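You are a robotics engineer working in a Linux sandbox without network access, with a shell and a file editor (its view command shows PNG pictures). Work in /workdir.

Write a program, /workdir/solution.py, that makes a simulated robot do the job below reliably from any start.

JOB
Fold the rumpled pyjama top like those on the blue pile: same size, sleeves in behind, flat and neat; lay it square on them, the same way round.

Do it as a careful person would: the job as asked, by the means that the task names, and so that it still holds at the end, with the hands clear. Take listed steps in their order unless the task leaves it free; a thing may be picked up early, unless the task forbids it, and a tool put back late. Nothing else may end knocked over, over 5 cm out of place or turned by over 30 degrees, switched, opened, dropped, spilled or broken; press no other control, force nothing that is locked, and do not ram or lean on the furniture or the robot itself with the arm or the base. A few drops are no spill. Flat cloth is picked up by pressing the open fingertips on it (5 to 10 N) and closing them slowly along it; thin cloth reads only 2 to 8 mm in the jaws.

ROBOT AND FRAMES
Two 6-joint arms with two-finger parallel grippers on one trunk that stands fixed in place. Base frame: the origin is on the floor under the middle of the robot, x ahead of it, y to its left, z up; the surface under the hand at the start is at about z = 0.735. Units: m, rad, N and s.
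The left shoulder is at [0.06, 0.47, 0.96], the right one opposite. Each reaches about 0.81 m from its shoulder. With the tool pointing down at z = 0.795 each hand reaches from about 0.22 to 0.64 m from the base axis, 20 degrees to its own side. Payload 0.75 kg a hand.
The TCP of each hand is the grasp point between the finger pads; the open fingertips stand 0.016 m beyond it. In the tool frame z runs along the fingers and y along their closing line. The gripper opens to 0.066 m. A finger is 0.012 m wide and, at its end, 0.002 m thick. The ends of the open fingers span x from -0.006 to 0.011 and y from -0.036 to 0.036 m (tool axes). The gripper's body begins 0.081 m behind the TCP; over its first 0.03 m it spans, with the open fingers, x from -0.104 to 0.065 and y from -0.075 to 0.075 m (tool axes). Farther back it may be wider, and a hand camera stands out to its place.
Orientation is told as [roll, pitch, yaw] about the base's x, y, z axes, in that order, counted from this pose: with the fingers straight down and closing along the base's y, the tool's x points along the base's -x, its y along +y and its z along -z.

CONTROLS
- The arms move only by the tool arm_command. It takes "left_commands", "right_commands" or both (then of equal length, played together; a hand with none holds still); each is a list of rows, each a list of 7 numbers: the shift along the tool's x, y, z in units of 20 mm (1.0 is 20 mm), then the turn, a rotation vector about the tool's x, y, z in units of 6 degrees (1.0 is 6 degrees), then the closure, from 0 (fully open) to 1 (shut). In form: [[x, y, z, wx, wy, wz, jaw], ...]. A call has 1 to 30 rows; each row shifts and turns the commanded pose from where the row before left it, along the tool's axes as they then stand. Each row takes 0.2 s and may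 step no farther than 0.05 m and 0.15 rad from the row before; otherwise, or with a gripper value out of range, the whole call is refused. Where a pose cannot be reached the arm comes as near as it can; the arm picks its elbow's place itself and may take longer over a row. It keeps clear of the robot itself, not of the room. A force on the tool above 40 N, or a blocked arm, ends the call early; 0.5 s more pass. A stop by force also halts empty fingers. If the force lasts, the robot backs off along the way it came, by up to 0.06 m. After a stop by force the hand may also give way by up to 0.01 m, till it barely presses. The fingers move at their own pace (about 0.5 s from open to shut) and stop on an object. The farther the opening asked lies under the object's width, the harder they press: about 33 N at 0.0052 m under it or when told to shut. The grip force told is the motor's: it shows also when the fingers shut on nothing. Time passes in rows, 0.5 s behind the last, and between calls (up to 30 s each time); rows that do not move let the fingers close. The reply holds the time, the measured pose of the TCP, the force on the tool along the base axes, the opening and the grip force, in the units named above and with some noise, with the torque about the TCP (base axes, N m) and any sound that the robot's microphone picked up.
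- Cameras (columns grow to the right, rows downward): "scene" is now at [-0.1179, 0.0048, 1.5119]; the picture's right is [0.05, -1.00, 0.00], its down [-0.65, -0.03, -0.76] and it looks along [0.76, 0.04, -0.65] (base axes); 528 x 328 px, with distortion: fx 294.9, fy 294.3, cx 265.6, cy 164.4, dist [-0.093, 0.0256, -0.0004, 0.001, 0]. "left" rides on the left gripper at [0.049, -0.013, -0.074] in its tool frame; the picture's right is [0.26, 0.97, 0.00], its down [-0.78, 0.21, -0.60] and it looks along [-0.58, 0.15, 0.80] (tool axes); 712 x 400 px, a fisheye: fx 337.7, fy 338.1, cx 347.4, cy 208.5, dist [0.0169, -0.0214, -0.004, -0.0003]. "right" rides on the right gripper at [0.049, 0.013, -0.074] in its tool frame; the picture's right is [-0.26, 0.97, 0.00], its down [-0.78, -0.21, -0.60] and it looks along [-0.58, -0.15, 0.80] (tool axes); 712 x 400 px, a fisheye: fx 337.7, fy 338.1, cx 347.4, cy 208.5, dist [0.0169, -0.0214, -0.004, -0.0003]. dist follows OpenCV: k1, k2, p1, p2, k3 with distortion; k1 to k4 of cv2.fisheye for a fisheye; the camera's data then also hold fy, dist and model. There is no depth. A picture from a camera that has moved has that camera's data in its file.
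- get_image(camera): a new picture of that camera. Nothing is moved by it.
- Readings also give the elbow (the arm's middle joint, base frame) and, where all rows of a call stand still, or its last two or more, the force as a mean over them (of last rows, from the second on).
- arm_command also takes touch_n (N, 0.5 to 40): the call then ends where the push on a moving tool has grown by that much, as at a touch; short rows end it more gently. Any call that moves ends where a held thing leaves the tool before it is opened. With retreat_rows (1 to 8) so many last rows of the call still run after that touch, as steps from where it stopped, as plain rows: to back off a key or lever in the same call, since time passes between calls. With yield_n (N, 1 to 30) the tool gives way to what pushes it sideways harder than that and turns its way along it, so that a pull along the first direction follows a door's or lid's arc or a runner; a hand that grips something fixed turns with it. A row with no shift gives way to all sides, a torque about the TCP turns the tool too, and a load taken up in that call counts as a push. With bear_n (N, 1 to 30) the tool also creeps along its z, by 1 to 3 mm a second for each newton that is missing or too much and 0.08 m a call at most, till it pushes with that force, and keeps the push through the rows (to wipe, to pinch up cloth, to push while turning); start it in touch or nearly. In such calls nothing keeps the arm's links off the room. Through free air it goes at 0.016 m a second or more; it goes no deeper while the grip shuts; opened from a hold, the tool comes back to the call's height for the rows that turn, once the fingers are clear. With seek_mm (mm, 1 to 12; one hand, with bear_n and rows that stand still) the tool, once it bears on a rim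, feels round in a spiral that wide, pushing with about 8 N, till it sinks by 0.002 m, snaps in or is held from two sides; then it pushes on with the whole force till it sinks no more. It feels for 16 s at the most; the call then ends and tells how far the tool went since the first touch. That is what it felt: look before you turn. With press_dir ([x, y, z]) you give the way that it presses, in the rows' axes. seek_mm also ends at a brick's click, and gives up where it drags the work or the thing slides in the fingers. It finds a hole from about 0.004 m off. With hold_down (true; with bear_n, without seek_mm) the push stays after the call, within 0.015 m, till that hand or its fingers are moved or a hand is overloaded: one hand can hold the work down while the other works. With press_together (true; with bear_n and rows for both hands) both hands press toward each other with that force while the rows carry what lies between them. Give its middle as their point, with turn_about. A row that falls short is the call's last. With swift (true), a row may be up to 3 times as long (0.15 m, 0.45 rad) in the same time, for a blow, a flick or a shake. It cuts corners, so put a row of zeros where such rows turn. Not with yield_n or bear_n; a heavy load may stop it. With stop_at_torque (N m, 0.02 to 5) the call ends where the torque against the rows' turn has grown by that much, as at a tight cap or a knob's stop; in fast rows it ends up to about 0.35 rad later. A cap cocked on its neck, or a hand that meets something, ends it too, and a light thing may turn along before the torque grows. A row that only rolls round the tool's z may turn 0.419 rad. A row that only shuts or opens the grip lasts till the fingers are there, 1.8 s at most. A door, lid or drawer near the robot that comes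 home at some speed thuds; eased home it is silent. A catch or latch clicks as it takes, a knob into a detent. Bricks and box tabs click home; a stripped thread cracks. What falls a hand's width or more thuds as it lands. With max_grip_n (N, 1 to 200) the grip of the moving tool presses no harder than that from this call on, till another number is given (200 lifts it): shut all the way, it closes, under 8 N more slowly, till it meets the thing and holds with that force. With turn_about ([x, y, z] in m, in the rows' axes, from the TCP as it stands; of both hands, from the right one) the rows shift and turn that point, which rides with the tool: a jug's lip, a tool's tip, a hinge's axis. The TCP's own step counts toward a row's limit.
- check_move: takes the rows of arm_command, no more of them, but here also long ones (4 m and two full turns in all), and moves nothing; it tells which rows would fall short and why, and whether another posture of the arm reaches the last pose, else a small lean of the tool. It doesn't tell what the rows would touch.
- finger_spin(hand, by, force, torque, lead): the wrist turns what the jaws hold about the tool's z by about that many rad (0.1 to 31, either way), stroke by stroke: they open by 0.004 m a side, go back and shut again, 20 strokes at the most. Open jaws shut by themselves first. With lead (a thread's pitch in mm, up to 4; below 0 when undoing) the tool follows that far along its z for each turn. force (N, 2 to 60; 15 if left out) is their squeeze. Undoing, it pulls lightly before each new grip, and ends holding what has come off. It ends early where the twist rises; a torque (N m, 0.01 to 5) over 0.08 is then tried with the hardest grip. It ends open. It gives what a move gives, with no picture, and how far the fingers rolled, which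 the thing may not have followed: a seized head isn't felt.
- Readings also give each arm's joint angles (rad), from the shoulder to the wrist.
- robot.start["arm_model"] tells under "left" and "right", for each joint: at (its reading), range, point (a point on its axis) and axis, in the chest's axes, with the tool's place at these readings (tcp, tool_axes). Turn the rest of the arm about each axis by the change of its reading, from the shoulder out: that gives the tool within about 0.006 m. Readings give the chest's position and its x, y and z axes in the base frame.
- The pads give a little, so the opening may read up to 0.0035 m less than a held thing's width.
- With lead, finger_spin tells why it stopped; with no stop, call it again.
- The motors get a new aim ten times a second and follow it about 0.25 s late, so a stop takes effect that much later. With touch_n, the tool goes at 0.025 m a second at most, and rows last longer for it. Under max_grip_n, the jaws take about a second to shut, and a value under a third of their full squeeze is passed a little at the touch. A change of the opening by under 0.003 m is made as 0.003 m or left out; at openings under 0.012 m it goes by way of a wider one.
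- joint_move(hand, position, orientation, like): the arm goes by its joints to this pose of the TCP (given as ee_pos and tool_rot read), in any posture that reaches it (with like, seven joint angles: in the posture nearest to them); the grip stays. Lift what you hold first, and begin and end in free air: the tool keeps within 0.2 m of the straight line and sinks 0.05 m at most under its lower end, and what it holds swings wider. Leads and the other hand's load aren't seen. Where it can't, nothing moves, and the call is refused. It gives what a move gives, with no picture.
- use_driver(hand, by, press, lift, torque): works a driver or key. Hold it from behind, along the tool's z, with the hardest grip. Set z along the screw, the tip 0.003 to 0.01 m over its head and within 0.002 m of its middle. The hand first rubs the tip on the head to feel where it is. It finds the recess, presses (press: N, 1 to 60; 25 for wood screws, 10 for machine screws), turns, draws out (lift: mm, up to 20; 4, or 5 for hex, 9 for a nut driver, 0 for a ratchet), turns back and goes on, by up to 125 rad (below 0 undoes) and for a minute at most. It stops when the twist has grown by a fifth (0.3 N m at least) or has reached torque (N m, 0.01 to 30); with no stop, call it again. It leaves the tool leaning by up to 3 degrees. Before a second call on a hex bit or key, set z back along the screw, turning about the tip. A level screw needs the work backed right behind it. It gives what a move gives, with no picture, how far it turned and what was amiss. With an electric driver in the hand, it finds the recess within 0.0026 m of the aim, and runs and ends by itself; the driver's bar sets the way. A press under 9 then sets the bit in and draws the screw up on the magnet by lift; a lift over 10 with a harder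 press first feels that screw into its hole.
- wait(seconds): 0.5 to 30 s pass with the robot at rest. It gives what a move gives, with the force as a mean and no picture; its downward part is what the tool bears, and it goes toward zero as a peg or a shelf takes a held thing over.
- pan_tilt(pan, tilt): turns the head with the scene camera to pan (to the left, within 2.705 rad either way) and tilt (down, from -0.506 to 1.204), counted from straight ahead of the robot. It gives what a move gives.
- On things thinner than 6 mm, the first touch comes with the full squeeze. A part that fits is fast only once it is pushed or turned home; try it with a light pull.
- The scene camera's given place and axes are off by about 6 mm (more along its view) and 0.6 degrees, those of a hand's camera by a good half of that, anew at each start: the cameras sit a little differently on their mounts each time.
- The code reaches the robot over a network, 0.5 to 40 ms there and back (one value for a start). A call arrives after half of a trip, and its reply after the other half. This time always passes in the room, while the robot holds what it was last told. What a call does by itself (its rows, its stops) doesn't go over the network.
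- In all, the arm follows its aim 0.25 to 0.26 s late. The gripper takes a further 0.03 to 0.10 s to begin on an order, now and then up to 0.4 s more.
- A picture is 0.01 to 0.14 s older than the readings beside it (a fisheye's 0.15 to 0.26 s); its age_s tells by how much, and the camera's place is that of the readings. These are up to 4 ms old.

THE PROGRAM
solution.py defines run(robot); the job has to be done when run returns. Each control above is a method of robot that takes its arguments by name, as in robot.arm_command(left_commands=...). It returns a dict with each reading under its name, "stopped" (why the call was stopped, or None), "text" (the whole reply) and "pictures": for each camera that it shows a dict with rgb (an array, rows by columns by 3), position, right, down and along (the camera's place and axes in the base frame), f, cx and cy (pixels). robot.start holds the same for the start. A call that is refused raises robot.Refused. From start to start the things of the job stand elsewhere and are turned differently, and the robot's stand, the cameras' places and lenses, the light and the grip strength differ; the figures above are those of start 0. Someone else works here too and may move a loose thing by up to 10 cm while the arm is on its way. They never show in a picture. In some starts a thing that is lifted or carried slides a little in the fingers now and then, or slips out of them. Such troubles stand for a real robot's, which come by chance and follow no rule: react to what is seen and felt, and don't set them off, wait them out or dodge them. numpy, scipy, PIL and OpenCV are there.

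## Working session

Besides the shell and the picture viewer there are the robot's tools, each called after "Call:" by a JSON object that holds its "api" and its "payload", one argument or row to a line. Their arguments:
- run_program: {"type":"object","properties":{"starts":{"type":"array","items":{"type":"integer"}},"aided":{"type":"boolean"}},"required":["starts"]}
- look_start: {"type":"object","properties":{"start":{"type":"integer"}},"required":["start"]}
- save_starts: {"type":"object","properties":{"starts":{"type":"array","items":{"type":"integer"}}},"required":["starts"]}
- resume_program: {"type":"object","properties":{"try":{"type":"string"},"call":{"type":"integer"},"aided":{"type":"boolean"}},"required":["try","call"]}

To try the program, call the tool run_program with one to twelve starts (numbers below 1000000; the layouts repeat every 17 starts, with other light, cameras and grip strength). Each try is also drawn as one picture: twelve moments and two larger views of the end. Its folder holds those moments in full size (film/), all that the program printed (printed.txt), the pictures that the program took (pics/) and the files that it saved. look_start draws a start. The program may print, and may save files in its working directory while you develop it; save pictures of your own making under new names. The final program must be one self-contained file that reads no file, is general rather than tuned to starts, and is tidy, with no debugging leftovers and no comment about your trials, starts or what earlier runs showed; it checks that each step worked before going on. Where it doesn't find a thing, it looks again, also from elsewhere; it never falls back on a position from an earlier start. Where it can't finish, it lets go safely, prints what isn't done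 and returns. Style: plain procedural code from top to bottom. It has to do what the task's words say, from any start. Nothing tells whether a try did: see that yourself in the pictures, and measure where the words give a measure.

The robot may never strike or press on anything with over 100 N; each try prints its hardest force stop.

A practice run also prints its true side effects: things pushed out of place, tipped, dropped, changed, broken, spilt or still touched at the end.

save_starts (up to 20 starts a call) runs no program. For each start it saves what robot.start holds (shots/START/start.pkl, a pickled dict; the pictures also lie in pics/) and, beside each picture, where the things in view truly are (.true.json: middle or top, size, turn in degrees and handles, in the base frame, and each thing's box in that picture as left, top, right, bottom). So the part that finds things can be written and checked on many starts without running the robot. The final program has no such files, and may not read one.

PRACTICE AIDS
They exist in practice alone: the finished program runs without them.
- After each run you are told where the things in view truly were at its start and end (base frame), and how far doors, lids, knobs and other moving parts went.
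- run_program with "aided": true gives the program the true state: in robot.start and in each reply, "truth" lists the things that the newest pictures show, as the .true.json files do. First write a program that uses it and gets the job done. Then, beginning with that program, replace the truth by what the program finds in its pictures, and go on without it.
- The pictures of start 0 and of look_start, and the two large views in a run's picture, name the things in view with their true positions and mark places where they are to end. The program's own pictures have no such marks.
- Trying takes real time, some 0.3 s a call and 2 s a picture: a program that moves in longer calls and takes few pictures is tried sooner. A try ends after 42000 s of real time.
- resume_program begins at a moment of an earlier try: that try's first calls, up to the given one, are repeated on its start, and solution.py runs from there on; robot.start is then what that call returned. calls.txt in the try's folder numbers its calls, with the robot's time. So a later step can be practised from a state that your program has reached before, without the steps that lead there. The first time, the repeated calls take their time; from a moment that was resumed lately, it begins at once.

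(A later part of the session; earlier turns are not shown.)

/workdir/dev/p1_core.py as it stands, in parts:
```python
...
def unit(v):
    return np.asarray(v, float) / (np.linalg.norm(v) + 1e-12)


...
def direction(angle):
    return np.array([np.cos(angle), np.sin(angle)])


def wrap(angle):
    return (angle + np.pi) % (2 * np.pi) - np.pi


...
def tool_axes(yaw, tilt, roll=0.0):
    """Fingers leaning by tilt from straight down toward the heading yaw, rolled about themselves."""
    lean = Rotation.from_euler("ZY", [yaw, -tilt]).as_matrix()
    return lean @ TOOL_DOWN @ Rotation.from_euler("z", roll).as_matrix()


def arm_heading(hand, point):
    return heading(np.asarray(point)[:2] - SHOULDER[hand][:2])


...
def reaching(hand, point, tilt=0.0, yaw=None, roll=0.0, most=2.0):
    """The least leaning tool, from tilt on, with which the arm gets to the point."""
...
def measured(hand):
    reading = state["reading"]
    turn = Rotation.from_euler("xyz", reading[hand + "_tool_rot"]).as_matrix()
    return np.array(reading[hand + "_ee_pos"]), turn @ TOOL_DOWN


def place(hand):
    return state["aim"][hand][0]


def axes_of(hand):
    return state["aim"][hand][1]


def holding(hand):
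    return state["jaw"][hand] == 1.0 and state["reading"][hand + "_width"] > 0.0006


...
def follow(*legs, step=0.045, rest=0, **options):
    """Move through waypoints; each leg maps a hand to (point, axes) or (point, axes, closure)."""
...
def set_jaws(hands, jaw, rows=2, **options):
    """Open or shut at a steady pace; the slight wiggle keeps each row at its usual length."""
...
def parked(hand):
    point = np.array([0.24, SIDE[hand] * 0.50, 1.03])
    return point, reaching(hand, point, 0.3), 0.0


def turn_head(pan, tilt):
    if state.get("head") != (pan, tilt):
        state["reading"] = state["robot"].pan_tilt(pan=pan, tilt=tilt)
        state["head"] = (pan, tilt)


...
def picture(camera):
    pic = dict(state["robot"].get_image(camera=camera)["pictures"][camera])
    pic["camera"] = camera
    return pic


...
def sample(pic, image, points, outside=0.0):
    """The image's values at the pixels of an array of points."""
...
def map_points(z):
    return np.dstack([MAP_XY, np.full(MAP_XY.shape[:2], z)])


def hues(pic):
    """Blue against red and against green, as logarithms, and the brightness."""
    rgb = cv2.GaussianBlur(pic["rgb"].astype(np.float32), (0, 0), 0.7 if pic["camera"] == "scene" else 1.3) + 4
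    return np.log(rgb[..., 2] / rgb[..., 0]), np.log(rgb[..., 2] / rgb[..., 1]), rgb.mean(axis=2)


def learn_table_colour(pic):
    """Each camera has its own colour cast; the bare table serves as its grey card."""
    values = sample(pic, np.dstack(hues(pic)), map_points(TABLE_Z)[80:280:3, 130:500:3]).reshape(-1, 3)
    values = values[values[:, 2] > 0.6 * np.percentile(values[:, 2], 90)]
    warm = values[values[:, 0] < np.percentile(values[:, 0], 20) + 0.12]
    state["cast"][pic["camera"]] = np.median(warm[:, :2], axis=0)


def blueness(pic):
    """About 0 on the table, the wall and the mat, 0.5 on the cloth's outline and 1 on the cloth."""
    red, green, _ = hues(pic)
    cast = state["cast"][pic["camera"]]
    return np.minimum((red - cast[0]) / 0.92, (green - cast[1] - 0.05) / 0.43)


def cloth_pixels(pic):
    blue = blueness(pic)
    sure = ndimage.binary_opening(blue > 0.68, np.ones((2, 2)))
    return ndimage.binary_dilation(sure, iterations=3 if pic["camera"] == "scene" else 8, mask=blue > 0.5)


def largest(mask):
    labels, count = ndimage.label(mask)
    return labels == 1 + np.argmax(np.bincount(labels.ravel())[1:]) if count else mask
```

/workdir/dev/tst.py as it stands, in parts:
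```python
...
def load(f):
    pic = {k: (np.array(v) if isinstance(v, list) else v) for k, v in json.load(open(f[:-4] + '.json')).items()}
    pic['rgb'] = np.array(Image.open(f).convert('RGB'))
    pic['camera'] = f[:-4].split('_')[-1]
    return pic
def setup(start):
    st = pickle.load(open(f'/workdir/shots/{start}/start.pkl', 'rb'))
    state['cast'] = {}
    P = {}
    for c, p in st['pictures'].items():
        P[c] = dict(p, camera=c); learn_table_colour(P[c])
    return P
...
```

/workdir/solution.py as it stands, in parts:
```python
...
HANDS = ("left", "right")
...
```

View /workdir/pics/a.png

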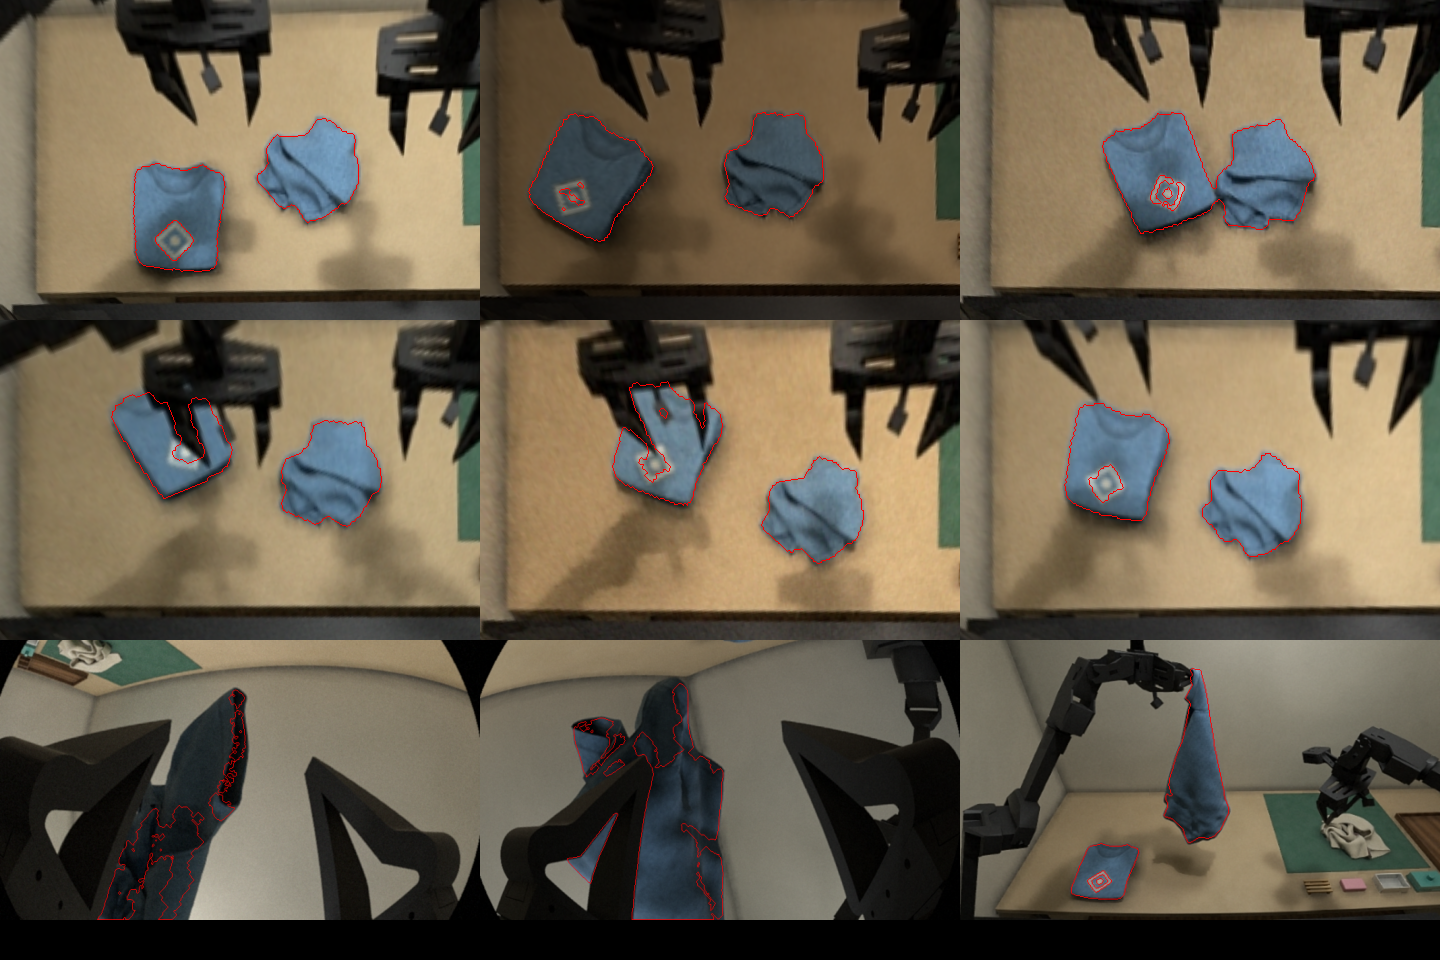

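```bash
cd /workdir; cat > dev/p2_table.py <<'EOF'


# ---------------------------------------------------------------- the table and the pile

PILE_SIZE = np.array([0.229, 0.189])    # along and across a folded top
PILE_TOP = TABLE_Z + 0.042


def table_picture():
    turn_head(0.1, 0.85)
    return picture("scene")


def cloth_map(pic, z):
    """Where the plane at height z looks blue, prints and creases included."""
    points = map_points(z)
    blue = sample(pic, blueness(pic), points)
    sure = ndimage.binary_opening(blue > 0.72, np.ones((3, 3))) & (MAP_XY[..., 0] > state.get("edge", 0.0) - 0.03)
    mask = ndimage.binary_dilation(sure, iterations=6, mask=blue > 0.52)
    holes, count = ndimage.label(ndimage.binary_fill_holes(mask) & ~mask)
    small = np.bincount(holes.ravel()) < 0.007 / CELL ** 2
    return mask | (small[holes] & (holes > 0)), blue


def print_map(mask, blue):
    """The pale print within the cloth."""
    return ndimage.binary_erosion(mask, iterations=5) & (blue < 0.62)


def find_front_edge(pic):
    red, _, light = (sample(pic, layer, map_points(TABLE_Z))[:, 140:330] for layer in hues(pic))
    bare = (np.abs(red - state["cast"]["scene"][0]) < 0.2) & (light > 0.5 * np.median(light))
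    return MAP_X[np.argmax(bare.mean(axis=1) > 0.5)]


def box_coordinates(centre, angle, points=MAP_XY):
    offset = points - centre
    return offset @ direction(angle), offset @ direction(angle + np.pi / 2)


def find_pile(pic):
    """Middle of the pile's top and the heading of its collar: a blue rectangle with the print on one half."""
    mask, blue = cloth_map(pic, PILE_TOP)
    layers = [layer[::2, ::2].astype(np.float32) for layer in (mask, print_map(mask, blue))]
    grid = np.stack(np.meshgrid(*[np.arange(-45, 46) * 2 * CELL] * 2, indexing="ij"), axis=-1)
    best = (-np.inf,)
    for angle in np.radians(np.arange(0, 360, 5)):
        along, across = box_coordinates(0.0, angle, grid)
        outside = np.maximum(np.abs(along) - PILE_SIZE[0] / 2, np.abs(across) - PILE_SIZE[1] / 2)
        rim, band = (outside < 0) & (outside > -0.025), (outside > 0.008) & (outside < 0.03)
        spot = np.abs(along + 0.05) + np.abs(across) < 0.05
        kernels = rim / rim.sum() - band / band.sum(), spot / spot.sum()
        score = sum(cv2.filter2D(layer, -1, kernel.astype(np.float32), borderType=cv2.BORDER_CONSTANT)
                    for layer, kernel in zip(layers, kernels))
        row, column = np.unravel_index(score.argmax(), score.shape)
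        best = max(best, (score.max(), MAP_X[2 * row], MAP_Y[2 * column], wrap(angle)))
    return {"score": best[0], "centre": np.array(best[1:3]), "angle": best[3]}


def pile_shadow(pic, pile, z, margin):
    """The part of the plane at height z that the pile hides from the camera."""
    hidden = np.zeros(MAP_XY.shape[:2], bool)
    eye = pic["position"]
    for level in np.linspace(TABLE_Z, PILE_TOP, 4):
        seen = eye[:2] + (MAP_XY - eye[:2]) * (eye[2] - level) / (eye[2] - z)
        along, across = box_coordinates(pile["centre"], pile["angle"], seen)
        hidden |= (np.abs(along) < PILE_SIZE[0] / 2 + margin) & (np.abs(across) < PILE_SIZE[1] / 2 + margin)
    return hidden


def survey(z=TABLE_Z + 0.005):
    """Look at the table: the picture, the outline of the loose top and its print."""
    pic = table_picture()
    state.setdefault("edge", find_front_edge(pic))
    pile = find_pile(pic)
    if "pile" not in state or pile["score"] > 0.9:
        state["pile"] = pile
    mask, blue = cloth_map(pic, z)
    mask &= ~pile_shadow(pic, state["pile"], z, 0.012)
    mask = largest(ndimage.binary_opening(mask, np.ones((3, 3))))
    return pic, mask, print_map(mask, blue)
EOF
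cat > dev/p3_air.py <<'EOF'


# ---------------------------------------------------------------- shaking out the heap

def pick_heap():
    """Take a shallow hold in the middle of whatever lies there; the hand that has it, or None."""
    for height in (0.045, 0.025, 0.012):
        follow({hand: parked(hand) for hand in HANDS})
        _, mask, _ = survey(TABLE_Z + height / 2)
        if mask.sum() * CELL ** 2 < 0.008:
            continue
        depth = ndimage.distance_transform_edt(mask)
        spot = MAP_XY[np.unravel_index(depth.argmax(), depth.shape)]
        hand = "left" if spot[1] > 0 else "right"
        point = at(spot, TABLE_Z + height - 0.008)
        axes = reaching(hand, point + 0.05 * UP)
        follow({hand: (point + 0.13 * UP, axes)}, {hand: (point + 0.05 * UP, axes)})
        follow({hand: (point, axes)}, step=0.03)
        set_jaws([hand], 1.0, 4)
        if holding(hand):
            follow({hand: (point + 0.15 * UP, axes)}, {hand: hang_pose(hand)})
            if holding(hand):
                return hand
        set_jaws([hand], 0.0)
        follow({hand: (place(hand) + 0.12 * UP, axes_of(hand))})
    return None


def hang_pose(hand):
    point = np.array([0.42, SIDE[hand] * 0.03, 1.43])
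    return point, reaching(hand, point, 1.4)


def hanging_pixels(pic):
    """In a hand's picture: the cloth, which is dim from below, and what is too dark to tell."""
    red, _, light = hues(pic)
    cloth = ndimage.binary_opening(red - state["cast"][pic["camera"]][0] > 0.42, np.ones((5, 5)))
    return cloth, light < 0.38 * np.percentile(light, 75)


def hanging_bottom(holder):
    """Rough height of the lower end of what hangs from the hand."""
    turn_head(0.0, 0.6)
    pic = picture("scene")
    top = measured(holder)[0]
    grid = np.stack(np.meshgrid([0.02], np.arange(-0.15, 0.15, 0.004), np.arange(0, -0.66, -0.004),
                                indexing="ij"), axis=-1)[0] + top
    labels, _ = ndimage.label(ndimage.binary_closing(sample(pic, cloth_pixels(pic), grid) > 0.5, iterations=2))
    upper = labels[:, 10:40]
    if not upper.any():
        return None
    return grid[labels == np.bincount(upper[upper > 0]).argmax()][:, 2].min() + 0.02


def lowest_point(views, axis, bottom):
    """Carve the hanging cloth out of several views and give the middle of its lowest part."""
    steps = np.arange(-0.14, 0.14, 0.005)
    grid = np.stack(np.meshgrid(np.arange(bottom - 0.1, bottom + 0.12, 0.004), steps + axis[0], steps + axis[1],
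                                indexing="ij"), axis=-1)[..., [1, 2, 0]]
    seen, free = 0, False
    for pic in views:
        cloth, dark = hanging_pixels(pic)
        seen = seen + (sample(pic, cloth, grid) > 0.5)
        free = free | (sample(pic, ndimage.binary_dilation(cloth | dark, iterations=4), grid, 1.0) < 0.5)
    solid = largest((seen >= 2) & ~free)
    if solid.sum() < 200:
        return None
    first = np.argmax(solid.sum(axis=(1, 2)) >= 4)
    return at(grid[first:first + 3][largest(solid[first:first + 3])].mean(axis=0), grid[first, 0, 0, 2])


def refine_tip(pic, tip):
    """The lowest cloth close to the expected tip, at the tip's distance."""
    ahead = unit((tip - pic["position"]) * [1, 1, 0])
    rise, aside = np.meshgrid(np.arange(-0.035, 0.035, 0.001), np.arange(-0.03, 0.03, 0.001), indexing="ij")
    grid = tip + rise[..., None] * UP + aside[..., None] * np.cross(UP, ahead)
    cloth = largest(sample(pic, hanging_pixels(pic)[0], grid) > 0.5)
    if cloth.sum() < 100:
        return tip
    first = np.argmax(cloth.any(axis=1))
    return at(grid[first:first + 20][cloth[first:first + 20]].mean(axis=0), grid[first, 0, 2])


def take_lowest(holder):
    """With the free hand, take the lowest tip of what hangs from the holder; the length between them, or None."""
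    hand = OTHER[holder]
    for _ in range(3):
        bottom = hanging_bottom(holder) if holding(holder) else None
        if bottom is None:
            return None
        axis = measured(holder)[0] + 0.02 * measured(holder)[1][:, 2]
        yaw, views = arm_heading(hand, axis), []
        for turn in (-0.45, 0.45, 0.0):
            point = at(axis[:2] - 0.19 * direction(yaw + turn), max(bottom, 0.85) + 0.02)
            follow({hand: (point, tool_axes(yaw + turn, 1.25), 0.0)}, rest=1)
            views.append(picture(hand))
        tip = lowest_point(views, axis, bottom)
        if tip is None:
            continue
        axes = tool_axes(arm_heading(hand, tip), 1.25)
        below = tip - 0.012 * UP
        follow({hand: (below - 0.06 * axes[:, 2], axes)}, rest=1)
        tip = refine_tip(picture(hand), tip)
        slip = (place(hand) - measured(hand)[0]) * [1, 1, 0]
        grip = tip + slip + 0.004 * axes[:, 2] + 0.038 * UP
        follow({hand: (grip - 0.055 * UP, axes)}, {hand: (grip, axes)}, step=0.028)
        set_jaws([hand], 1.0, 3)
        if holding(hand):
            return np.linalg.norm(measured(hand)[0] - measured(holder)[0])
        follow({hand: (grip - 0.05 * UP, axes, 0.0)}, {hand: (grip - 0.05 * UP - 0.15 * axes[:, 2], axes)})
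    return None


def abreast(x, y, z, gap, tilt):
    """Both hands side by side, gap apart."""
    points = {hand: np.array([x, y + SIDE[hand] * gap / 2, z]) for hand in HANDS}
    return {hand: (point, reaching(hand, point, tilt)) for hand, point in points.items()}


def hand_over(giver, length):
    """Let go with one hand, so that the cloth swings down clear of the other and then hangs from it."""
    taker = OTHER[giver]
    follow(abreast(0.43, 0.0, 1.27, 0.85 * length, 1.3))
    set_jaws([giver], 0.0)
    point, axes = state["aim"][giver]
    follow({giver: (point - 0.1 * axes[:, 2], tool_axes(arm_heading(giver, point), 0.9))},
           {giver: (point - 0.15 * axes[:, 2] - 0.15 * UP, axes), taker: hang_pose(taker)}, rest=2)
    return taker
EOF
cat > dev/hooks.py <<'EOF'


# ======== dev hooks
import time as _time, pickle as _pickle
_LOG = open('log.txt', 'w')
_T0 = _time.time()
np.set_printoptions(precision=3, suppress=True, linewidth=220)
def note(*a):
    print(f"{state['reading']['t']:6.1f} {_time.time()-_T0:5.0f}", *a, file=_LOG, flush=True)
def _short(v):
    if isinstance(v, np.ndarray): return str(v) if v.size < 10 else f'<{v.shape}>'
    if isinstance(v, dict): return '<pic>' if 'rgb' in v else '{' + ', '.join(f'{k}:{_short(x)}' for k, x in v.items()) + '}'
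    if isinstance(v, (list, tuple)): return '(' + ', '.join(_short(x) for x in v[:8]) + ')'
    if isinstance(v, (float, np.floating)): return f'{v:.3f}'
    return str(v)
def _trace(name):
    f = globals()[name]
    def g(*a, **k):
        r = f(*a, **k)
        note('<', name, _short(a)[:150], '->', _short(r)[:400])
        return r
    globals()[name] = g
class _Spy:
    def __init__(self, robot): self.robot, self.start, self.Refused, self.n = robot, robot.start, robot.Refused, 0
    def __getattr__(self, name):
        def call(**k):
            r = getattr(self.robot, name)(**k); self.n += 1
            if name == 'get_image':
                T = [t for t in r.get('truth', []) if 'rumpled py' in t['name']]
                if T: state['truth'] = T[0]
                import glob, os
                last = sorted(glob.glob('pics/*' + k['camera'] + '.png'))[-1:]
                note(f'  #{self.n} pic', [os.path.basename(x)[:-4] for x in last], *([T[0].get('own_corners'), T[0].get('neck'), T[0].get('lies_open')] if T else []))
            elif name == 'arm_command':
                s = ''
                for h in HANDS:
                    if h + '_commands' in k:
                        p = np.array(r[h + '_ee_pos'])
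                        s += f" {h[0]}{p} e{np.round((p - state['aim'][h][0]) * 1000)} F{np.round(r[h + '_contact_force'])} w{r[h + '_width'] * 1000:.1f}"
                extra = [l for l in r['text'].split('\n') if not l.startswith(('left_', 'right_', 'chest', 'head', 't:', 'left joints', 'right joints', 'stops so'))]
                state['reading'] = r
                note(f'  #{self.n}', len(next(v for q, v in k.items() if 'commands' in q)), s, *(['!!'] + extra if extra else []))
            return r
        return call
_run = run
def run(robot):
    for n in TRACE: _trace(n)
    try:
        _run(_Spy(robot))
    finally:
        _pickle.dump({k: v for k, v in state.items() if k != 'robot'}, open('state.pkl', 'wb'))
EOF
cat > dev/x1.py <<'EOF'


def begin(robot):
    state.clear()
    state.update(robot=robot, reading=robot.start, cast={}, jaw={hand: 0.0 for hand in HANDS})
    state["aim"] = {hand: measured(hand) for hand in HANDS}
    for camera, pic in robot.start["pictures"].items():
        learn_table_colour(dict(pic, camera=camera))


TRACE = ['pick_heap', 'find_pile', 'find_front_edge', 'hanging_bottom', 'lowest_point', 'refine_tip', 'take_lowest']
def run(robot):
    begin(robot)
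    holder = pick_heap()
    length = take_lowest(holder)
    holder = hand_over(holder, length)
    length = take_lowest(holder)
    y0 = -0.05
    follow(abreast(0.5, y0, 1.25, length - 0.03, 1.2), rest=1)
    picture('scene')
    for extra in (0.0, 0.02):
        follow(abreast(0.5, y0, 1.25, length + extra, 1.2), rest=1)
        picture('scene')
    gap = length + 0.01
    e = state['edge']
    follow(abreast(0.7, y0, 1.15, gap, 1.0), abreast(0.58, y0, 0.98, gap, 0.9), abreast(e + 0.13, y0, 0.82, gap, 0.7), abreast(e + 0.06, y0, 0.79, gap, 0.6))
    set_jaws(HANDS, 0.0)
    follow({h: (place(h) + [0, SIDE[h] * 0.02, 0.1], axes_of(h)) for h in HANDS}, {h: parked(h) for h in HANDS})
    survey()
EOF
cat > dev/build.sh <<'EOF'
#!/bin/bash
cd /workdir/dev; cat p[0-8]_*.py "$@" hooks.py > ../solution.py; python3 -m py_compile ../solution.py
EOF
chmod +x dev/build.sh; dev/build.sh x1.py
cat > /tmp/t.py <<'EOF'
exec(open('/workdir/dev/tst.py').read())
import time
for s in range(17):
    P=setup(s); p=P['scene']; t=time.time()
    e=find_front_edge(p); r=find_pile(p)
    T=[t for t in json.load(open(f'/workdir/shots/{s}/pics/000_scene.true.json'))['things'] if 'folded' in t['name']]
    print(s,round(e,3),round(r['score'],2),*((r['centre']-T[0]['centre'][:2],round(np.degrees(r['angle'])-90-T[0]['yaw'])) if T else ()),round(time.time()-t,2))
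EOF
python3 /tmp/t.py
```

```text
0 0.238 1.29 [-0.023 -0.013] 3 0.43
1 0.25 1.41 [-0.008 -0.001] -1 0.42
2 0.25 1.21 [-0.007  0.009] 0 0.42
3 0.246 1.32 [-0.008 -0.008] -4 0.41
4 0.292 1.33 [-0.017 -0.005] -1 0.41
5 0.24 1.1 [-0.019 -0.008] 2 0.41
6 0.254 1.41 [-0.003 -0.007] -4 0.41
7 0.3 1.29 0.41
8 0.236 1.16 [-0.032 -0.011] 0 0.41
9 0.25 1.34 [-0.012 -0.015] -2 0.42
10 0.238 1.31 [-0.022 -0.004] -1 0.43
11 0.246 1.38 [-0.015 -0.023] -4 0.43
12 0.252 1.4 [-0.004 -0.01 ] -4 0.42
13 0.246 0.6 [-0.007  0.002] -2 0.43
14 0.24 1.12 [-0.026 -0.016] -7 0.43
15 0.236 0.7 [-0.017  0.001] 179 0.43
16 0.246 1.41 [-0.017 -0.01 ] -1 0.44
```

Call:
{"api": "run_program", "payload": {
  "starts": [0,1,2,3,4,5,6,7,8,9,10,11],
  "aided": true
}}

```text
start 0: the program ran to its end; ended at 73 s after 56 calls; force stops 0; side effects: none; picture: runs/010_start0/film.png
truly, at the start (base frame, m): rumpled pyjama top middle [0.494, 0.036, 0.757], its own corners (two of the hem, then the upper outer ends) [[0.439, 0.031, 0.738], [0.5, 0.04, 0.737], [0.504, -0.034, 0.736], [0.492, 0.159, 0.737]], the middle of its top edge [0.549, 0.053, 0.737], 22% lying open; folded pyjama top middle [0.391, 0.321, 0.766], turned -93.0 degrees; folded pyjama top middle [0.401, 0.321, 0.745], turned -95.0 degrees; slatted drainer middle [0.32, -0.355, 0.744], turned 0.0 degrees
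truly, at the end (base frame, m): rumpled pyjama top middle [0.714, -0.187, 0.753], its own corners (two of the hem, then the upper outer ends) [[0.791, -0.111, 0.737], [0.723, 0.041, 0.74], [0.689, -0.106, 0.736], [0.774, -0.238, 0.759]], the middle of its top edge [0.67, -0.29, 0.749], 30% lying open

start 1: the program crashed; ended at 68 s after 58 calls; force stops 0; side effects: pj top is still touched; picture: runs/010_start1/film.png
truly, at the start (base frame, m): rumpled pyjama top middle [0.464, 0.088, 0.757], its own corners (two of the hem, then the upper outer ends) [[0.418, 0.057, 0.738], [0.467, 0.095, 0.737], [0.507, 0.032, 0.736], [0.402, 0.195, 0.737]], the middle of its top edge [0.504, 0.13, 0.737], 22% lying open; slatted drainer middle [0.32, -0.355, 0.744], turned 0.0 degrees; folded pyjama top middle [0.54, 0.405, 0.766], turned -94.0 degrees; folded pyjama top middle [0.55, 0.404, 0.745], turned -97.0 degrees; pink soap middle [0.32, -0.47, 0.747], turned 0.0 degrees
truly, at the end (base frame, m): rumpled pyjama top middle [0.424, -0.009, 1.217], its own corners (two of the hem, then the upper outer ends) [[0.428, 0.064, 1.159], [0.396, -0.05, 0.989], [0.457, 0.029, 1.013], [0.42, -0.014, 1.407]], the middle of its top edge [0.503, -0.048, 1.244], 12% lying open; folded pyjama top middle [0.54, 0.405, 0.766], turned -94.0 degrees
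Traceback (most recent call last):
  File "solution.py", line 555, in run
    _run(_Spy(robot))
    ~~~~^^^^^^^^^^^^^
  File "solution.py", line 496, in run
    follow(abreast(0.5, y0, 1.25, length - 0.03, 1.2), rest=1)
                                  ~~~~~~~^~~~~~
TypeError: unsupported operand type(s) for -: 'NoneType' and 'float'

start 2: the program ran to its end; ended at 54 s after 44 calls; force stops 0; side effects: none; picture: runs/010_start2/film.png
truly, at the start (base frame, m): rumpled pyjama top middle [0.485, 0.059, 0.757], its own corners (two of the hem, then the upper outer ends) [[0.438, 0.03, 0.738], [0.488, 0.065, 0.737], [0.525, 0.002, 0.736], [0.427, 0.168, 0.737]], the middle of its top edge [0.526, 0.1, 0.737], 22% lying open; slatted drainer middle [0.32, -0.355, 0.744], turned 0.0 degrees; folded pyjama top middle [0.451, 0.435, 0.766], turned -120.0 degrees; pink soap middle [0.32, -0.47, 0.747], turned 0.0 degrees; folded pyjama top middle [0.459, 0.438, 0.745], turned -123.0 degrees
truly, at the end (base frame, m): rumpled pyjama top middle [0.57, -0.089, 0.753], its own corners (two of the hem, then the upper outer ends) [[0.531, -0.208, 0.737], [0.526, 0.076, 0.741], [0.474, 0.072, 0.738], [0.692, -0.152, 0.742]], the middle of its top edge [0.664, -0.072, 0.737], 34% lying open

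start 3: the program crashed; ended at 71 s after 58 calls; force stops 0; side effects: pj top is still touched; picture: runs/010_start3/film.png
truly, at the start (base frame, m): rumpled pyjama top middle [0.435, 0.043, 0.757], its own corners (two of the hem, then the upper outer ends) [[0.379, 0.04, 0.738], [0.441, 0.047, 0.737], [0.442, -0.027, 0.736], [0.436, 0.166, 0.737]], the middle of its top edge [0.49, 0.059, 0.737], 22% lying open; slatted drainer middle [0.32, -0.355, 0.744], turned 0.0 degrees; folded pyjama top middle [0.432, 0.344, 0.766], turned -86.0 degrees; folded pyjama top middle [0.444, 0.35, 0.745], turned -89.0 degrees
truly, at the end (base frame, m): rumpled pyjama top middle [0.43, -0.013, 1.202], its own corners (two of the hem, then the upper outer ends) [[0.348, -0.024, 1.133], [0.377, 0.056, 0.969], [0.463, -0.036, 1.004], [0.425, -0.018, 1.426]], the middle of its top edge [0.437, -0.075, 1.245], 12% lying open; folded pyjama top middle [0.432, 0.344, 0.766], turned -86.0 degrees; folded pyjama top middle [0.444, 0.35, 0.745], turned -89.0 degrees
Traceback (most recent call last):
  File "solution.py", line 555, in run
    _run(_Spy(robot))
    ~~~~^^^^^^^^^^^^^
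  File "solution.py", line 496, in run
    follow(abreast(0.5, y0, 1.25, length - 0.03, 1.2), rest=1)
                                  ~~~~~~~^~~~~~
TypeError: unsupported operand type(s) for -: 'NoneType' and 'float'

start 4: the program crashed; ended at 68 s after 46 calls; force stops 0; side effects: none; picture: runs/010_start4/film.png
truly, at the start (base frame, m): rumpled pyjama top middle [0.501, 0.026, 0.757], its own corners (two of the hem, then the upper outer ends) [[0.445, 0.025, 0.738], [0.507, 0.03, 0.737], [0.506, -0.044, 0.736], [0.506, 0.149, 0.737]], the middle of its top edge [0.557, 0.04, 0.737], 22% lying open; slatted drainer middle [0.37, -0.305, 0.744], turned 0.0 degrees; folded pyjama top middle [0.461, 0.381, 0.766], turned -104.0 degrees; folded pyjama top middle [0.471, 0.38, 0.745], turned -107.0 degrees; pink soap middle [0.37, -0.42, 0.747], turned 0.0 degrees
truly, at the end (base frame, m): rumpled pyjama top middle [0.452, 0.049, 0.76], its own corners (two of the hem, then the upper outer ends) [[0.33, 0.069, 0.737], [0.438, -0.014, 0.737], [0.373, -0.024, 0.743], [0.415, 0.067, 0.736]], the middle of its top edge [0.489, 0.051, 0.736], 20% lying open
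Traceback (most recent call last):
  File "solution.py", line 555, in run
    _run(_Spy(robot))
    ~~~~^^^^^^^^^^^^^
  File "solution.py", line 496, in run
    follow(abreast(0.5, y0, 1.25, length - 0.03, 1.2), rest=1)
                                  ~~~~~~~^~~~~~
TypeError: unsupported operand type(s) for -: 'NoneType' and 'float'

start 5: the program crashed; ended at 68 s after 44 calls; force stops 0; side effects: pj top is still touched; picture: runs/010_start5/film.png
truly, at the start (base frame, m): rumpled pyjama top middle [0.477, 0.055, 0.757], its own corners (two of the hem, then the upper outer ends) [[0.44, 0.014, 0.738], [0.478, 0.062, 0.737], [0.531, 0.012, 0.736], [0.39, 0.143, 0.737]], the middle of its top edge [0.505, 0.106, 0.737], 22% lying open; folded pyjama top middle [0.475, 0.272, 0.766], turned -67.0 degrees; folded pyjama top middle [0.482, 0.28, 0.745], turned -70.0 degrees; slatted drainer middle [0.32, -0.355, 0.744], turned 0.0 degrees
truly, at the end (base frame, m): rumpled pyjama top middle [0.448, 0.0, 1.362], its own corners (two of the hem, then the upper outer ends) [[0.423, -0.027, 1.429], [0.449, -0.039, 1.374], [0.43, -0.066, 1.343], [0.413, -0.018, 1.157]], the middle of its top edge [0.515, 0.036, 1.268], 11% lying open
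Traceback (most recent call last):
  File "solution.py", line 555, in run
    _run(_Spy(robot))
    ~~~~^^^^^^^^^^^^^
  File "solution.py", line 493, in run
    holder = hand_over(holder, length)
  File "solution.py", line 472, in hand_over
    follow(abreast(0.43, 0.0, 1.27, 0.85 * length, 1.3))
                                    ~~~~~^~~~~~~~
TypeError: unsupported operand type(s) for *: 'float' and 'NoneType'

start 6: the program crashed; ended at 67 s after 44 calls; force stops 0; side effects: pj top is still touched; picture: runs/010_start6/film.png
truly, at the start (base frame, m): rumpled pyjama top middle [0.449, 0.0, 0.757], its own corners (two of the hem, then the upper outer ends) [[0.399, -0.024, 0.738], [0.453, 0.006, 0.737], [0.483, -0.062, 0.736], [0.403, 0.114, 0.737]], the middle of its top edge [0.494, 0.036, 0.737], 22% lying open; slatted drainer middle [0.32, -0.355, 0.744], turned 0.0 degrees; pink soap middle [0.32, -0.47, 0.747], turned 0.0 degrees; folded pyjama top middle [0.535, 0.391, 0.766], turned -96.0 degrees; folded pyjama top middle [0.545, 0.388, 0.745], turned -99.0 degrees
truly, at the end (base frame, m): rumpled pyjama top middle [0.431, -0.008, 1.333], its own corners (two of the hem, then the upper outer ends) [[0.416, -0.015, 1.222], [0.443, 0.012, 1.308], [0.464, -0.049, 1.249], [0.39, 0.014, 1.165]], the middle of its top edge [0.481, 0.018, 1.269], 12% lying open
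Traceback (most recent call last):
  File "solution.py", line 555, in run
    _run(_Spy(robot))
    ~~~~^^^^^^^^^^^^^
  File "solution.py", line 493, in run
    holder = hand_over(holder, length)
  File "solution.py", line 472, in hand_over
    follow(abreast(0.43, 0.0, 1.27, 0.85 * length, 1.3))
                                    ~~~~~^~~~~~~~
TypeError: unsupported operand type(s) for *: 'float' and 'NoneType'

start 7: the program ran to its end; ended at 73 s after 56 calls; force stops 1, the hardest at 40 N; side effects: none; picture: runs/010_start7/film.png
truly, at the start (base frame, m): rumpled pyjama top middle [0.516, 0.121, 0.757], its own corners (two of the hem, then the upper outer ends) [[0.462, 0.107, 0.738], [0.521, 0.126, 0.737], [0.537, 0.054, 0.736], [0.494, 0.242, 0.737]], the middle of its top edge [0.567, 0.147, 0.737], 22% lying open; slatted drainer middle [0.37, -0.305, 0.744], turned 0.0 degrees; pink soap middle [0.37, -0.42, 0.747], turned 0.0 degrees
truly, at the end (base frame, m): rumpled pyjama top middle [0.651, -0.069, 0.753], its own corners (two of the hem, then the upper outer ends) [[0.689, -0.12, 0.744], [0.638, 0.128, 0.737], [0.673, 0.118, 0.761], [0.669, -0.277, 0.738]], the middle of its top edge [0.702, -0.12, 0.745], 29% lying open; folded pyjama top middle [0.552, 0.409, 0.766], turned -83.0 degrees; slatted drainer middle [0.37, -0.305, 0.744], turned 0.0 degrees

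start 8: the program ran to its end; ended at 55 s after 44 calls; force stops 0; side effects: none; picture: runs/010_start8/film.png
truly, at the start (base frame, m): rumpled pyjama top middle [0.477, 0.047, 0.757], its own corners (two of the hem, then the upper outer ends) [[0.439, 0.007, 0.738], [0.479, 0.054, 0.737], [0.531, 0.002, 0.736], [0.394, 0.138, 0.736]], the middle of its top edge [0.507, 0.097, 0.737], 22% lying open; slatted drainer middle [0.32, -0.355, 0.744], turned 0.0 degrees; folded pyjama top middle [0.456, 0.407, 0.766], turned -90.0 degrees; folded pyjama top middle [0.466, 0.41, 0.745], turned -92.0 degrees; pink soap middle [0.32, -0.47, 0.747], turned 0.0 degrees
truly, at the end (base frame, m): rumpled pyjama top middle [0.581, -0.097, 0.75], its own corners (two of the hem, then the upper outer ends) [[0.452, -0.052, 0.739], [0.576, 0.149, 0.74], [0.584, -0.018, 0.736], [0.649, -0.305, 0.757]], the middle of its top edge [0.619, -0.213, 0.737], 36% lying open

start 9: the program crashed; ended at 73 s after 58 calls; force stops 0; side effects: pj top is still touched; picture: runs/010_start9/film.png
truly, at the start (base frame, m): rumpled pyjama top middle [0.492, -0.029, 0.757], its own corners (two of the hem, then the upper outer ends) [[0.437, -0.039, 0.738], [0.498, -0.025, 0.737], [0.509, -0.098, 0.736], [0.478, 0.093, 0.737]], the middle of its top edge [0.545, -0.007, 0.737], 22% lying open; slatted drainer middle [0.32, -0.355, 0.744], turned 0.0 degrees; folded pyjama top middle [0.516, 0.431, 0.766], turned -103.0 degrees; folded pyjama top middle [0.525, 0.43, 0.745], turned -105.0 degrees; pink soap middle [0.32, -0.47, 0.747], turned 0.0 degrees
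truly, at the end (base frame, m): rumpled pyjama top middle [0.426, 0.012, 1.232], its own corners (two of the hem, then the upper outer ends) [[0.373, 0.08, 1.168], [0.376, -0.015, 1.004], [0.436, 0.003, 1.037], [0.416, 0.027, 1.393]], the middle of its top edge [0.453, 0.076, 1.249], 13% lying open; slatted drainer middle [0.32, -0.355, 0.744], turned 0.0 degrees
Traceback (most recent call last):
  File "solution.py", line 555, in run
    _run(_Spy(robot))
    ~~~~^^^^^^^^^^^^^
  File "solution.py", line 496, in run
    follow(abreast(0.5, y0, 1.25, length - 0.03, 1.2), rest=1)
                                  ~~~~~~~^~~~~~
TypeError: unsupported operand type(s) for -: 'NoneType' and 'float'

start 10: the program crashed; ended at 69 s after 58 calls; force stops 0; side effects: pj top is still touched; picture: runs/010_start10/film.png
truly, at the start (base frame, m): rumpled pyjama top middle [0.475, -0.005, 0.757], its own corners (two of the hem, then the upper outer ends) [[0.427, -0.033, 0.738], [0.478, 0.001, 0.737], [0.514, -0.063, 0.736], [0.42, 0.105, 0.736]], the middle of its top edge [0.517, 0.035, 0.737], 22% lying open; folded pyjama top middle [0.478, 0.344, 0.766], turned -59.0 degrees; folded pyjama top middle [0.484, 0.349, 0.745], turned -61.0 degrees; slatted drainer middle [0.32, -0.355, 0.744], turned 0.0 degrees; pink soap middle [0.32, -0.47, 0.747], turned 0.0 degrees
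truly, at the end (base frame, m): rumpled pyjama top middle [0.431, -0.007, 1.217], its own corners (two of the hem, then the upper outer ends) [[0.494, 0.034, 1.164], [0.388, -0.005, 0.989], [0.475, -0.011, 1.012], [0.418, -0.017, 1.407]], the middle of its top edge [0.403, -0.062, 1.236], 11% lying open; folded pyjama top middle [0.478, 0.344, 0.766], turned -59.0 degrees; folded pyjama top middle [0.484, 0.349, 0.745], turned -61.0 degrees
Traceback (most recent call last):
  File "solution.py", line 555, in run
    _run(_Spy(robot))
    ~~~~^^^^^^^^^^^^^
  File "solution.py", line 496, in run
    follow(abreast(0.5, y0, 1.25, length - 0.03, 1.2), rest=1)
                                  ~~~~~~~^~~~~~
TypeError: unsupported operand type(s) for -: 'NoneType' and 'float'

start 11: the program crashed; ended at 68 s after 58 calls; force stops 0; side effects: pj top is still touched; picture: runs/010_start11/film.png
truly, at the start (base frame, m): rumpled pyjama top middle [0.442, -0.031, 0.757], its own corners (two of the hem, then the upper outer ends) [[0.389, -0.048, 0.738], [0.447, -0.026, 0.737], [0.466, -0.097, 0.736], [0.414, 0.089, 0.737]], the middle of its top edge [0.493, -0.003, 0.737], 22% lying open; folded pyjama top middle [0.459, 0.335, 0.766], turned -96.0 degrees; folded pyjama top middle [0.469, 0.333, 0.745], turned -98.0 degrees; slatted drainer middle [0.32, -0.355, 0.744], turned 0.0 degrees; pink soap middle [0.32, -0.47, 0.747], turned 0.0 degrees
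truly, at the end (base frame, m): rumpled pyjama top middle [0.418, 0.009, 1.226], its own corners (two of the hem, then the upper outer ends) [[0.47, 0.058, 1.161], [0.365, 0.011, 0.992], [0.48, 0.029, 1.033], [0.411, 0.046, 1.395]], the middle of its top edge [0.391, 0.03, 1.247], 14% lying open; slatted drainer middle [0.32, -0.355, 0.744], turned 0.0 degrees
Traceback (most recent call last):
  File "solution.py", line 555, in run
    _run(_Spy(robot))
    ~~~~^^^^^^^^^^^^^
  File "solution.py", line 496, in run
    follow(abreast(0.5, y0, 1.25, length - 0.03, 1.2), rest=1)
                                  ~~~~~~~^~~~~~
TypeError: unsupported operand type(s) for -: 'NoneType' and 'float'
```

```bash
cd /workdir; cut -c1-230 runs/010_start0/log.txt; tail -qn1 runs/010_start*/log.txt | cut -c1-60
```

```text
   2.4     2   #1 9  l[0.239 0.498 1.029] e[-1. -2. -1.] F[8. 1. 8.] w65.9 r[ 0.24  -0.496  1.029] e[ 0.  4. -1.] F[ 6. -2.  5.] w65.9
   3.5     3   #3 pic ['003_scene'] [[0.439, 0.031, 0.738], [0.5, 0.04, 0.737], [0.504, -0.034, 0.736], [0.492, 0.159, 0.737]] [0.549, 0.053, 0.737] 0.22
   3.5     3 < find_front_edge (<pic>) -> 0.238
   3.5     4 < find_pile (<pic>) -> {score:1.122, centre:[0.368 0.308], angle:0.000}
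   7.6     6   #4 15  l[0.47  0.023 0.832] e[-0. -3.  9.] F[ 5. -4.  4.] w65.9
   8.6    22   #5 2  l[0.47  0.021 0.781] e[ 0. -5.  9.] F[ 1. -1.  4.] w65.9
  11.9   137   #6 4  l[0.468 0.024 0.774] e[-1. -2.  2.] F[-15.  15.   3.] w9.6
  16.4   296   #7 19  l[0.419 0.034 1.432] e[-1.  4.  2.] F[-4.  7. -5.] w9.3
  16.4   296 < pick_heap () -> left
  17.6   355   #9 pic ['011_scene'] [[0.448, -0.023, 1.419], [0.455, -0.025, 1.396], [0.412, -0.063, 1.363], [0.486, 0.002, 1.16]] [0.435, -0.052, 1.33] 0.11
  17.6   355 < hanging_bottom (left) -> 1.201
  20.6   493   #10 12  r[ 0.26  -0.072  1.223] e[-2. -4.  2.] F[ -1. -10.  -6.] w65.9
  20.6   496   #11 pic ['013_right'] [[0.448, -0.023, 1.419], [0.455, -0.025, 1.395], [0.412, -0.063, 1.363], [0.486, 0.002, 1.16]] [0.435, -0.052, 1.33] 0.11
  23.2   609   #12 10  r[ 0.391 -0.171  1.221] e[-2. -3.  0.] F[-9. -1. -6.] w65.9
  23.2   612   #13 pic ['016_right'] [[0.448, -0.023, 1.419], [0.455, -0.025, 1.395], [0.412, -0.063, 1.362], [0.486, 0.002, 1.16]] [0.435, -0.052, 1.33] 0.11
  25.0   691   #14 6  r[ 0.32  -0.132  1.218] e[ 3.  1. -3.] F[8. 8. 6.] w65.9
  25.0   694   #15 pic ['018_right'] [[0.448, -0.023, 1.419], [0.455, -0.025, 1.395], [0.412, -0.063, 1.362], [0.486, 0.002, 1.16]] [0.435, -0.052, 1.33] 0.11
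  25.0   694 < lowest_point ((<pic>, <pic>, <pic>), [0.432 0.018 1.435], 1.201) -> [0.487 0.005 1.177]
  26.8   776   #16 5  r[ 0.447 -0.04   1.184] e[-2. -3.  1.] F[-9. -8. -6.] w65.9
  26.8   778   #17 pic ['020_right'] [[0.448, -0.023, 1.419], [0.455, -0.025, 1.395], [0.412, -0.063, 1.362], [0.486, 0.002, 1.16]] [0.435, -0.052, 1.33] 0.11
  26.8   778 < refine_tip (<pic>, [0.487 0.005 1.177]) -> [0.491 0.001 1.161]
  28.4   856   #18 5  r[0.493 0.006 1.198] e[-3. -2.  1.] F[-11. -12.  -8.] w65.9
  35.1  1141   #19 3  r[0.494 0.006 1.2  ] e[-2. -1.  3.] F[-2. -4.  1.] w2.6
  35.1  1141 < take_lowest (left) -> 0.246
  36.6  1182   #20 4  l[0.435 0.099 1.261] e[ 5. -5. -9.] F[ 11. -12.   7.] w9.3 r[ 0.434 -0.097  1.261] e[ 4.  7. -9.] F[ 9. 10.  6.] w2.6
  37.7  1205   #21 2  l[0.435 0.101 1.26 ] e[  5.  -4. -10.] F[  8. -11.   4.] w65.9
  40.3  1242   #22 10  l[0.329 0.205 1.158] e[ 2. -1. -2.] F[ 9. -7.  4.] w65.9 r[ 0.418 -0.035  1.433] e[-2. -5.  3.] F[ -8. -13. -16.] w2.6
  40.3  1244   #23 pic ['029_scene'] [[0.427, 0.034, 1.17], [0.428, -0.026, 1.006], [0.479, 0.006, 1.053], [0.404, -0.039, 1.397]] [0.488, -0.055, 1.306] 0.1
  40.3  1244 < hanging_bottom (right) -> 1.013
  41.1  1255   #24 7  l[0.329 0.205 1.158] e[-64.  38. 126.] F[ 4. -4.  6.] w65.9 !! left hand out of reach, approached as far as the arm can: row 1 (row 1: the arm can't take that pose from this posture; short by 0.021 m and 0.08
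  41.1  1256   #25 pic ['031_left'] [[0.414, 0.043, 1.172], [0.401, -0.011, 1.006], [0.458, 0.022, 1.052], [0.404, -0.039, 1.397]] [0.484, -0.05, 1.302] 0.11
  43.4  1290   #26 6  l[0.26  0.07  1.032] e[-1.  3. -0.] F[-0. 12. -2.] w65.9
  43.4  1291   #27 pic ['033_left'] [[0.418, 0.036, 1.171], [0.419, -0.044, 1.006], [0.465, 0.017, 1.052], [0.404, -0.039, 1.397]] [0.492, -0.047, 1.305] 0.11
  45.4  1313   #28 6  l[0.316 0.129 1.028] e[-0. -3. -5.] F[  7. -12.  -4.] w65.9
  45.4  1314   #29 pic ['036_left'] [[0.417, 0.037, 1.171], [0.415, -0.038, 1.006], [0.463, 0.017, 1.052], [0.404, -0.039, 1.397]] [0.49, -0.048, 1.304] 0.11
  45.4  1314 < lowest_point ((<pic>, <pic>, <pic>), [ 0.43  -0.019  1.435], 1.013) -> [ 0.43  -0.048  1.009]
  47.1  1333   #30 5  l[0.395 0.    1.016] e[-1.  2.  1.] F[-9. 10. -1.] w65.9
  47.1  1334   #31 pic ['038_left'] [[0.415, 0.037, 1.171], [0.416, -0.037, 1.006], [0.461, 0.018, 1.052], [0.404, -0.039, 1.397]] [0.491, -0.047, 1.304] 0.11
  47.1  1334 < refine_tip (<pic>, [ 0.43  -0.048  1.009]) -> [ 0.43  -0.047  1.009]
  48.7  1353   #32 5  l[ 0.432 -0.054  1.018] e[ -2.  -2. -27.] F[-2.  1. -8.] w65.9
  51.5  1402   #33 3  l[ 0.433 -0.054  1.021] e[ -1.  -2. -25.] F[ 2. -3. -0.] w0.0
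  53.2  1429   #34 6  l[0.354 0.059 1.037] e[ 4. -5. -6.] F[  8. -10.  -2.] w65.6
  53.2  1431   #35 pic ['043_scene'] [[0.419, 0.037, 1.171], [0.42, -0.042, 1.003], [0.469, 0.022, 1.053], [0.404, -0.039, 1.397]] [0.49, -0.048, 1.304] 0.11
  53.2  1431 < hanging_bottom (right) -> 1.005
  54.0  1446   #36 5  l[0.354 0.06  1.036] e[ -39. -107.   11.] F[  9. -11.  -3.] w65.6 !! left hand out of reach, approached as far as the arm can: row 1 (row 1: joint 4, 6 at its end (1 is at the shoulder); short by 0.029 m and 
  54.0  1447   #37 pic ['045_left'] [[0.416, 0.038, 1.171], [0.411, -0.035, 1.002], [0.465, 0.022, 1.053], [0.404, -0.039, 1.397]] [0.488, -0.049, 1.304] 0.11
  55.9  1472   #38 6  l[0.257 0.075 1.031] e[-4.  8.  6.] F[ 1. 12. -1.] w65.6
  55.9  1473   #39 pic ['047_left'] [[0.416, 0.037, 1.171], [0.411, -0.034, 1.002], [0.466, 0.022, 1.053], [0.404, -0.039, 1.397]] [0.488, -0.049, 1.304] 0.11
  57.9  1489   #40 6  l[0.31  0.132 1.026] e[-5. -1.  1.] F[  6. -12.  -3.] w65.6
  57.9  1490   #41 pic ['049_left'] [[0.416, 0.037, 1.171], [0.412, -0.035, 1.002], [0.467, 0.021, 1.053], [0.404, -0.039, 1.397]] [0.488, -0.049, 1.304] 0.11
  57.9  1490 < lowest_point ((<pic>, <pic>, <pic>), [ 0.43  -0.019  1.435], 1.005) -> [ 0.415 -0.033  1.005]
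  59.6  1509   #42 5  l[0.374 0.019 1.02 ] e[-8.  6.  9.] F[-8. 10. -1.] w65.6
  59.6  1510   #43 pic ['052_left'] [[0.417, 0.036, 1.171], [0.413, -0.035, 1.002], [0.467, 0.021, 1.053], [0.404, -0.039, 1.397]] [0.488, -0.049, 1.304] 0.11
  59.6  1510 < refine_tip (<pic>, [ 0.415 -0.033  1.005]) -> [ 0.415 -0.033  1.005]
  61.2  1526   #44 5  l[ 0.417 -0.042  1.024] e[ -8.   1. -18.] F[-0.  1. -8.] w65.6
  63.4  1555   #45 3  l[ 0.418 -0.041  1.025] e[ -7.   1. -17.] F[-2.  0. -1.] w1.6
  63.4  1555 < take_lowest (right) -> 0.408
  65.1  1573   #46 8  l[0.463 0.062 1.146] e[ -37.  -77. -104.] F[-0.  0. -8.] w1.6 r[ 0.485 -0.177  1.294] e[-15.  62.  44.] F[10.  7.  5.] w2.6 !! left hand out of reach, approached as far as the arm can: row 5 (row 5: joint 4, 
  65.1  1574   #47 pic ['057_scene'] [[0.536, -0.088, 1.036], [0.46, 0.063, 1.126], [0.514, -0.126, 0.908], [0.46, -0.186, 1.268]] [0.522, -0.212, 1.151] 0.19
  66.5  1583   #48 5  l[0.495 0.135 1.226] e[ -5. -20. -24.] F[-0. -2. -8.] w1.6 r[ 0.498 -0.254  1.25 ] e[-2.  0.  0.] F[10.  7.  6.] w2.6 !! left hand out of reach, approached as far as the arm can: row 4 (row 4: joint 4, 6 at i
  66.5  1584   #49 pic ['059_scene'] [[0.545, -0.043, 1.066], [0.492, 0.136, 1.206], [0.537, -0.022, 0.935], [0.471, -0.263, 1.228]] [0.517, -0.232, 1.097] 0.19
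  67.3  1593   #50 2  l[0.498 0.15  1.238] e[ -2. -14. -12.] F[-1. -2. -9.] w1.6 r[ 0.501 -0.264  1.249] e[ 1.  0. -1.] F[10.  6.  5.] w2.6 !! left hand out of reach, approached as far as the arm can: row 1 (row 1: joint 4, 6 at i
  67.3  1594   #51 pic ['061_scene'] [[0.564, -0.047, 1.076], [0.496, 0.155, 1.22], [0.542, -0.009, 0.952], [0.472, -0.272, 1.228]] [0.519, -0.23, 1.098] 0.19
  68.9  1611   #52 18  l[0.687 0.164 1.174] e[389.   5. 384.] F[-23.   8. -11.] w1.6 r[ 0.69  -0.258  1.16 ] e[392.   1. 370.] F[-18.  -6.  -9.] w2.6 !! left hand out of reach, approached as far as the arm can: row 5 (row 5: joint
  70.0  1618   #53 2  l[0.69  0.169 1.175] e[3. 5. 2.] F[-17.   9.  -7.] w65.6 r[ 0.693 -0.263  1.161] e[ 4. -5.  1.] F[-19.  -6.  -9.] w65.6
  71.7  1623   #54 17  l[0.648 0.217 1.23 ] e[ 408. -283.  200.] F[19. -7.  7.] w65.6 r[ 0.639 -0.314  1.21 ] e[399. 186. 180.] F[19.  5.  9.] w65.6 !! left hand out of reach, approached as far as the arm can: row 5 (row 5: joint 
  72.9  1624   #56 pic ['067_scene'] [[0.791, -0.111, 0.737], [0.723, 0.041, 0.74], [0.689, -0.106, 0.736], [0.774, -0.238, 0.759]] [0.67, -0.29, 0.749] 0.3
  72.9  1624 < find_front_edge (<pic>) -> 0.238
  72.9  1625 < find_pile (<pic>) -> {score:1.126, centre:[0.368 0.308], angle:0.000}
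  72.9  1625 < find_pile (<pic>) -> {score:1.126, centre:[0.
  67.5  1489 < take_lowest (right) -> None
  68.8  1386 < take_lowest (right) -> None
  67.9  1354 < take_lowest (left) -> None
  53.9  1204 < find_pile (<pic>) -> {score:1.298, centre:[0.
  71.2  1269 < take_lowest (right) -> None
  67.8  1428 < take_lowest (right) -> None
  67.9  1479 < take_lowest (left) -> None
  67.2  1365 < take_lowest (right) -> None
  73.3  1391 < find_pile (<pic>) -> {score:1.506, centre:[0.
  54.8  1047 < find_pile (<pic>) -> {score:1.182, centre:[0.
  73.0  1274 < take_lowest (left) -> None
```

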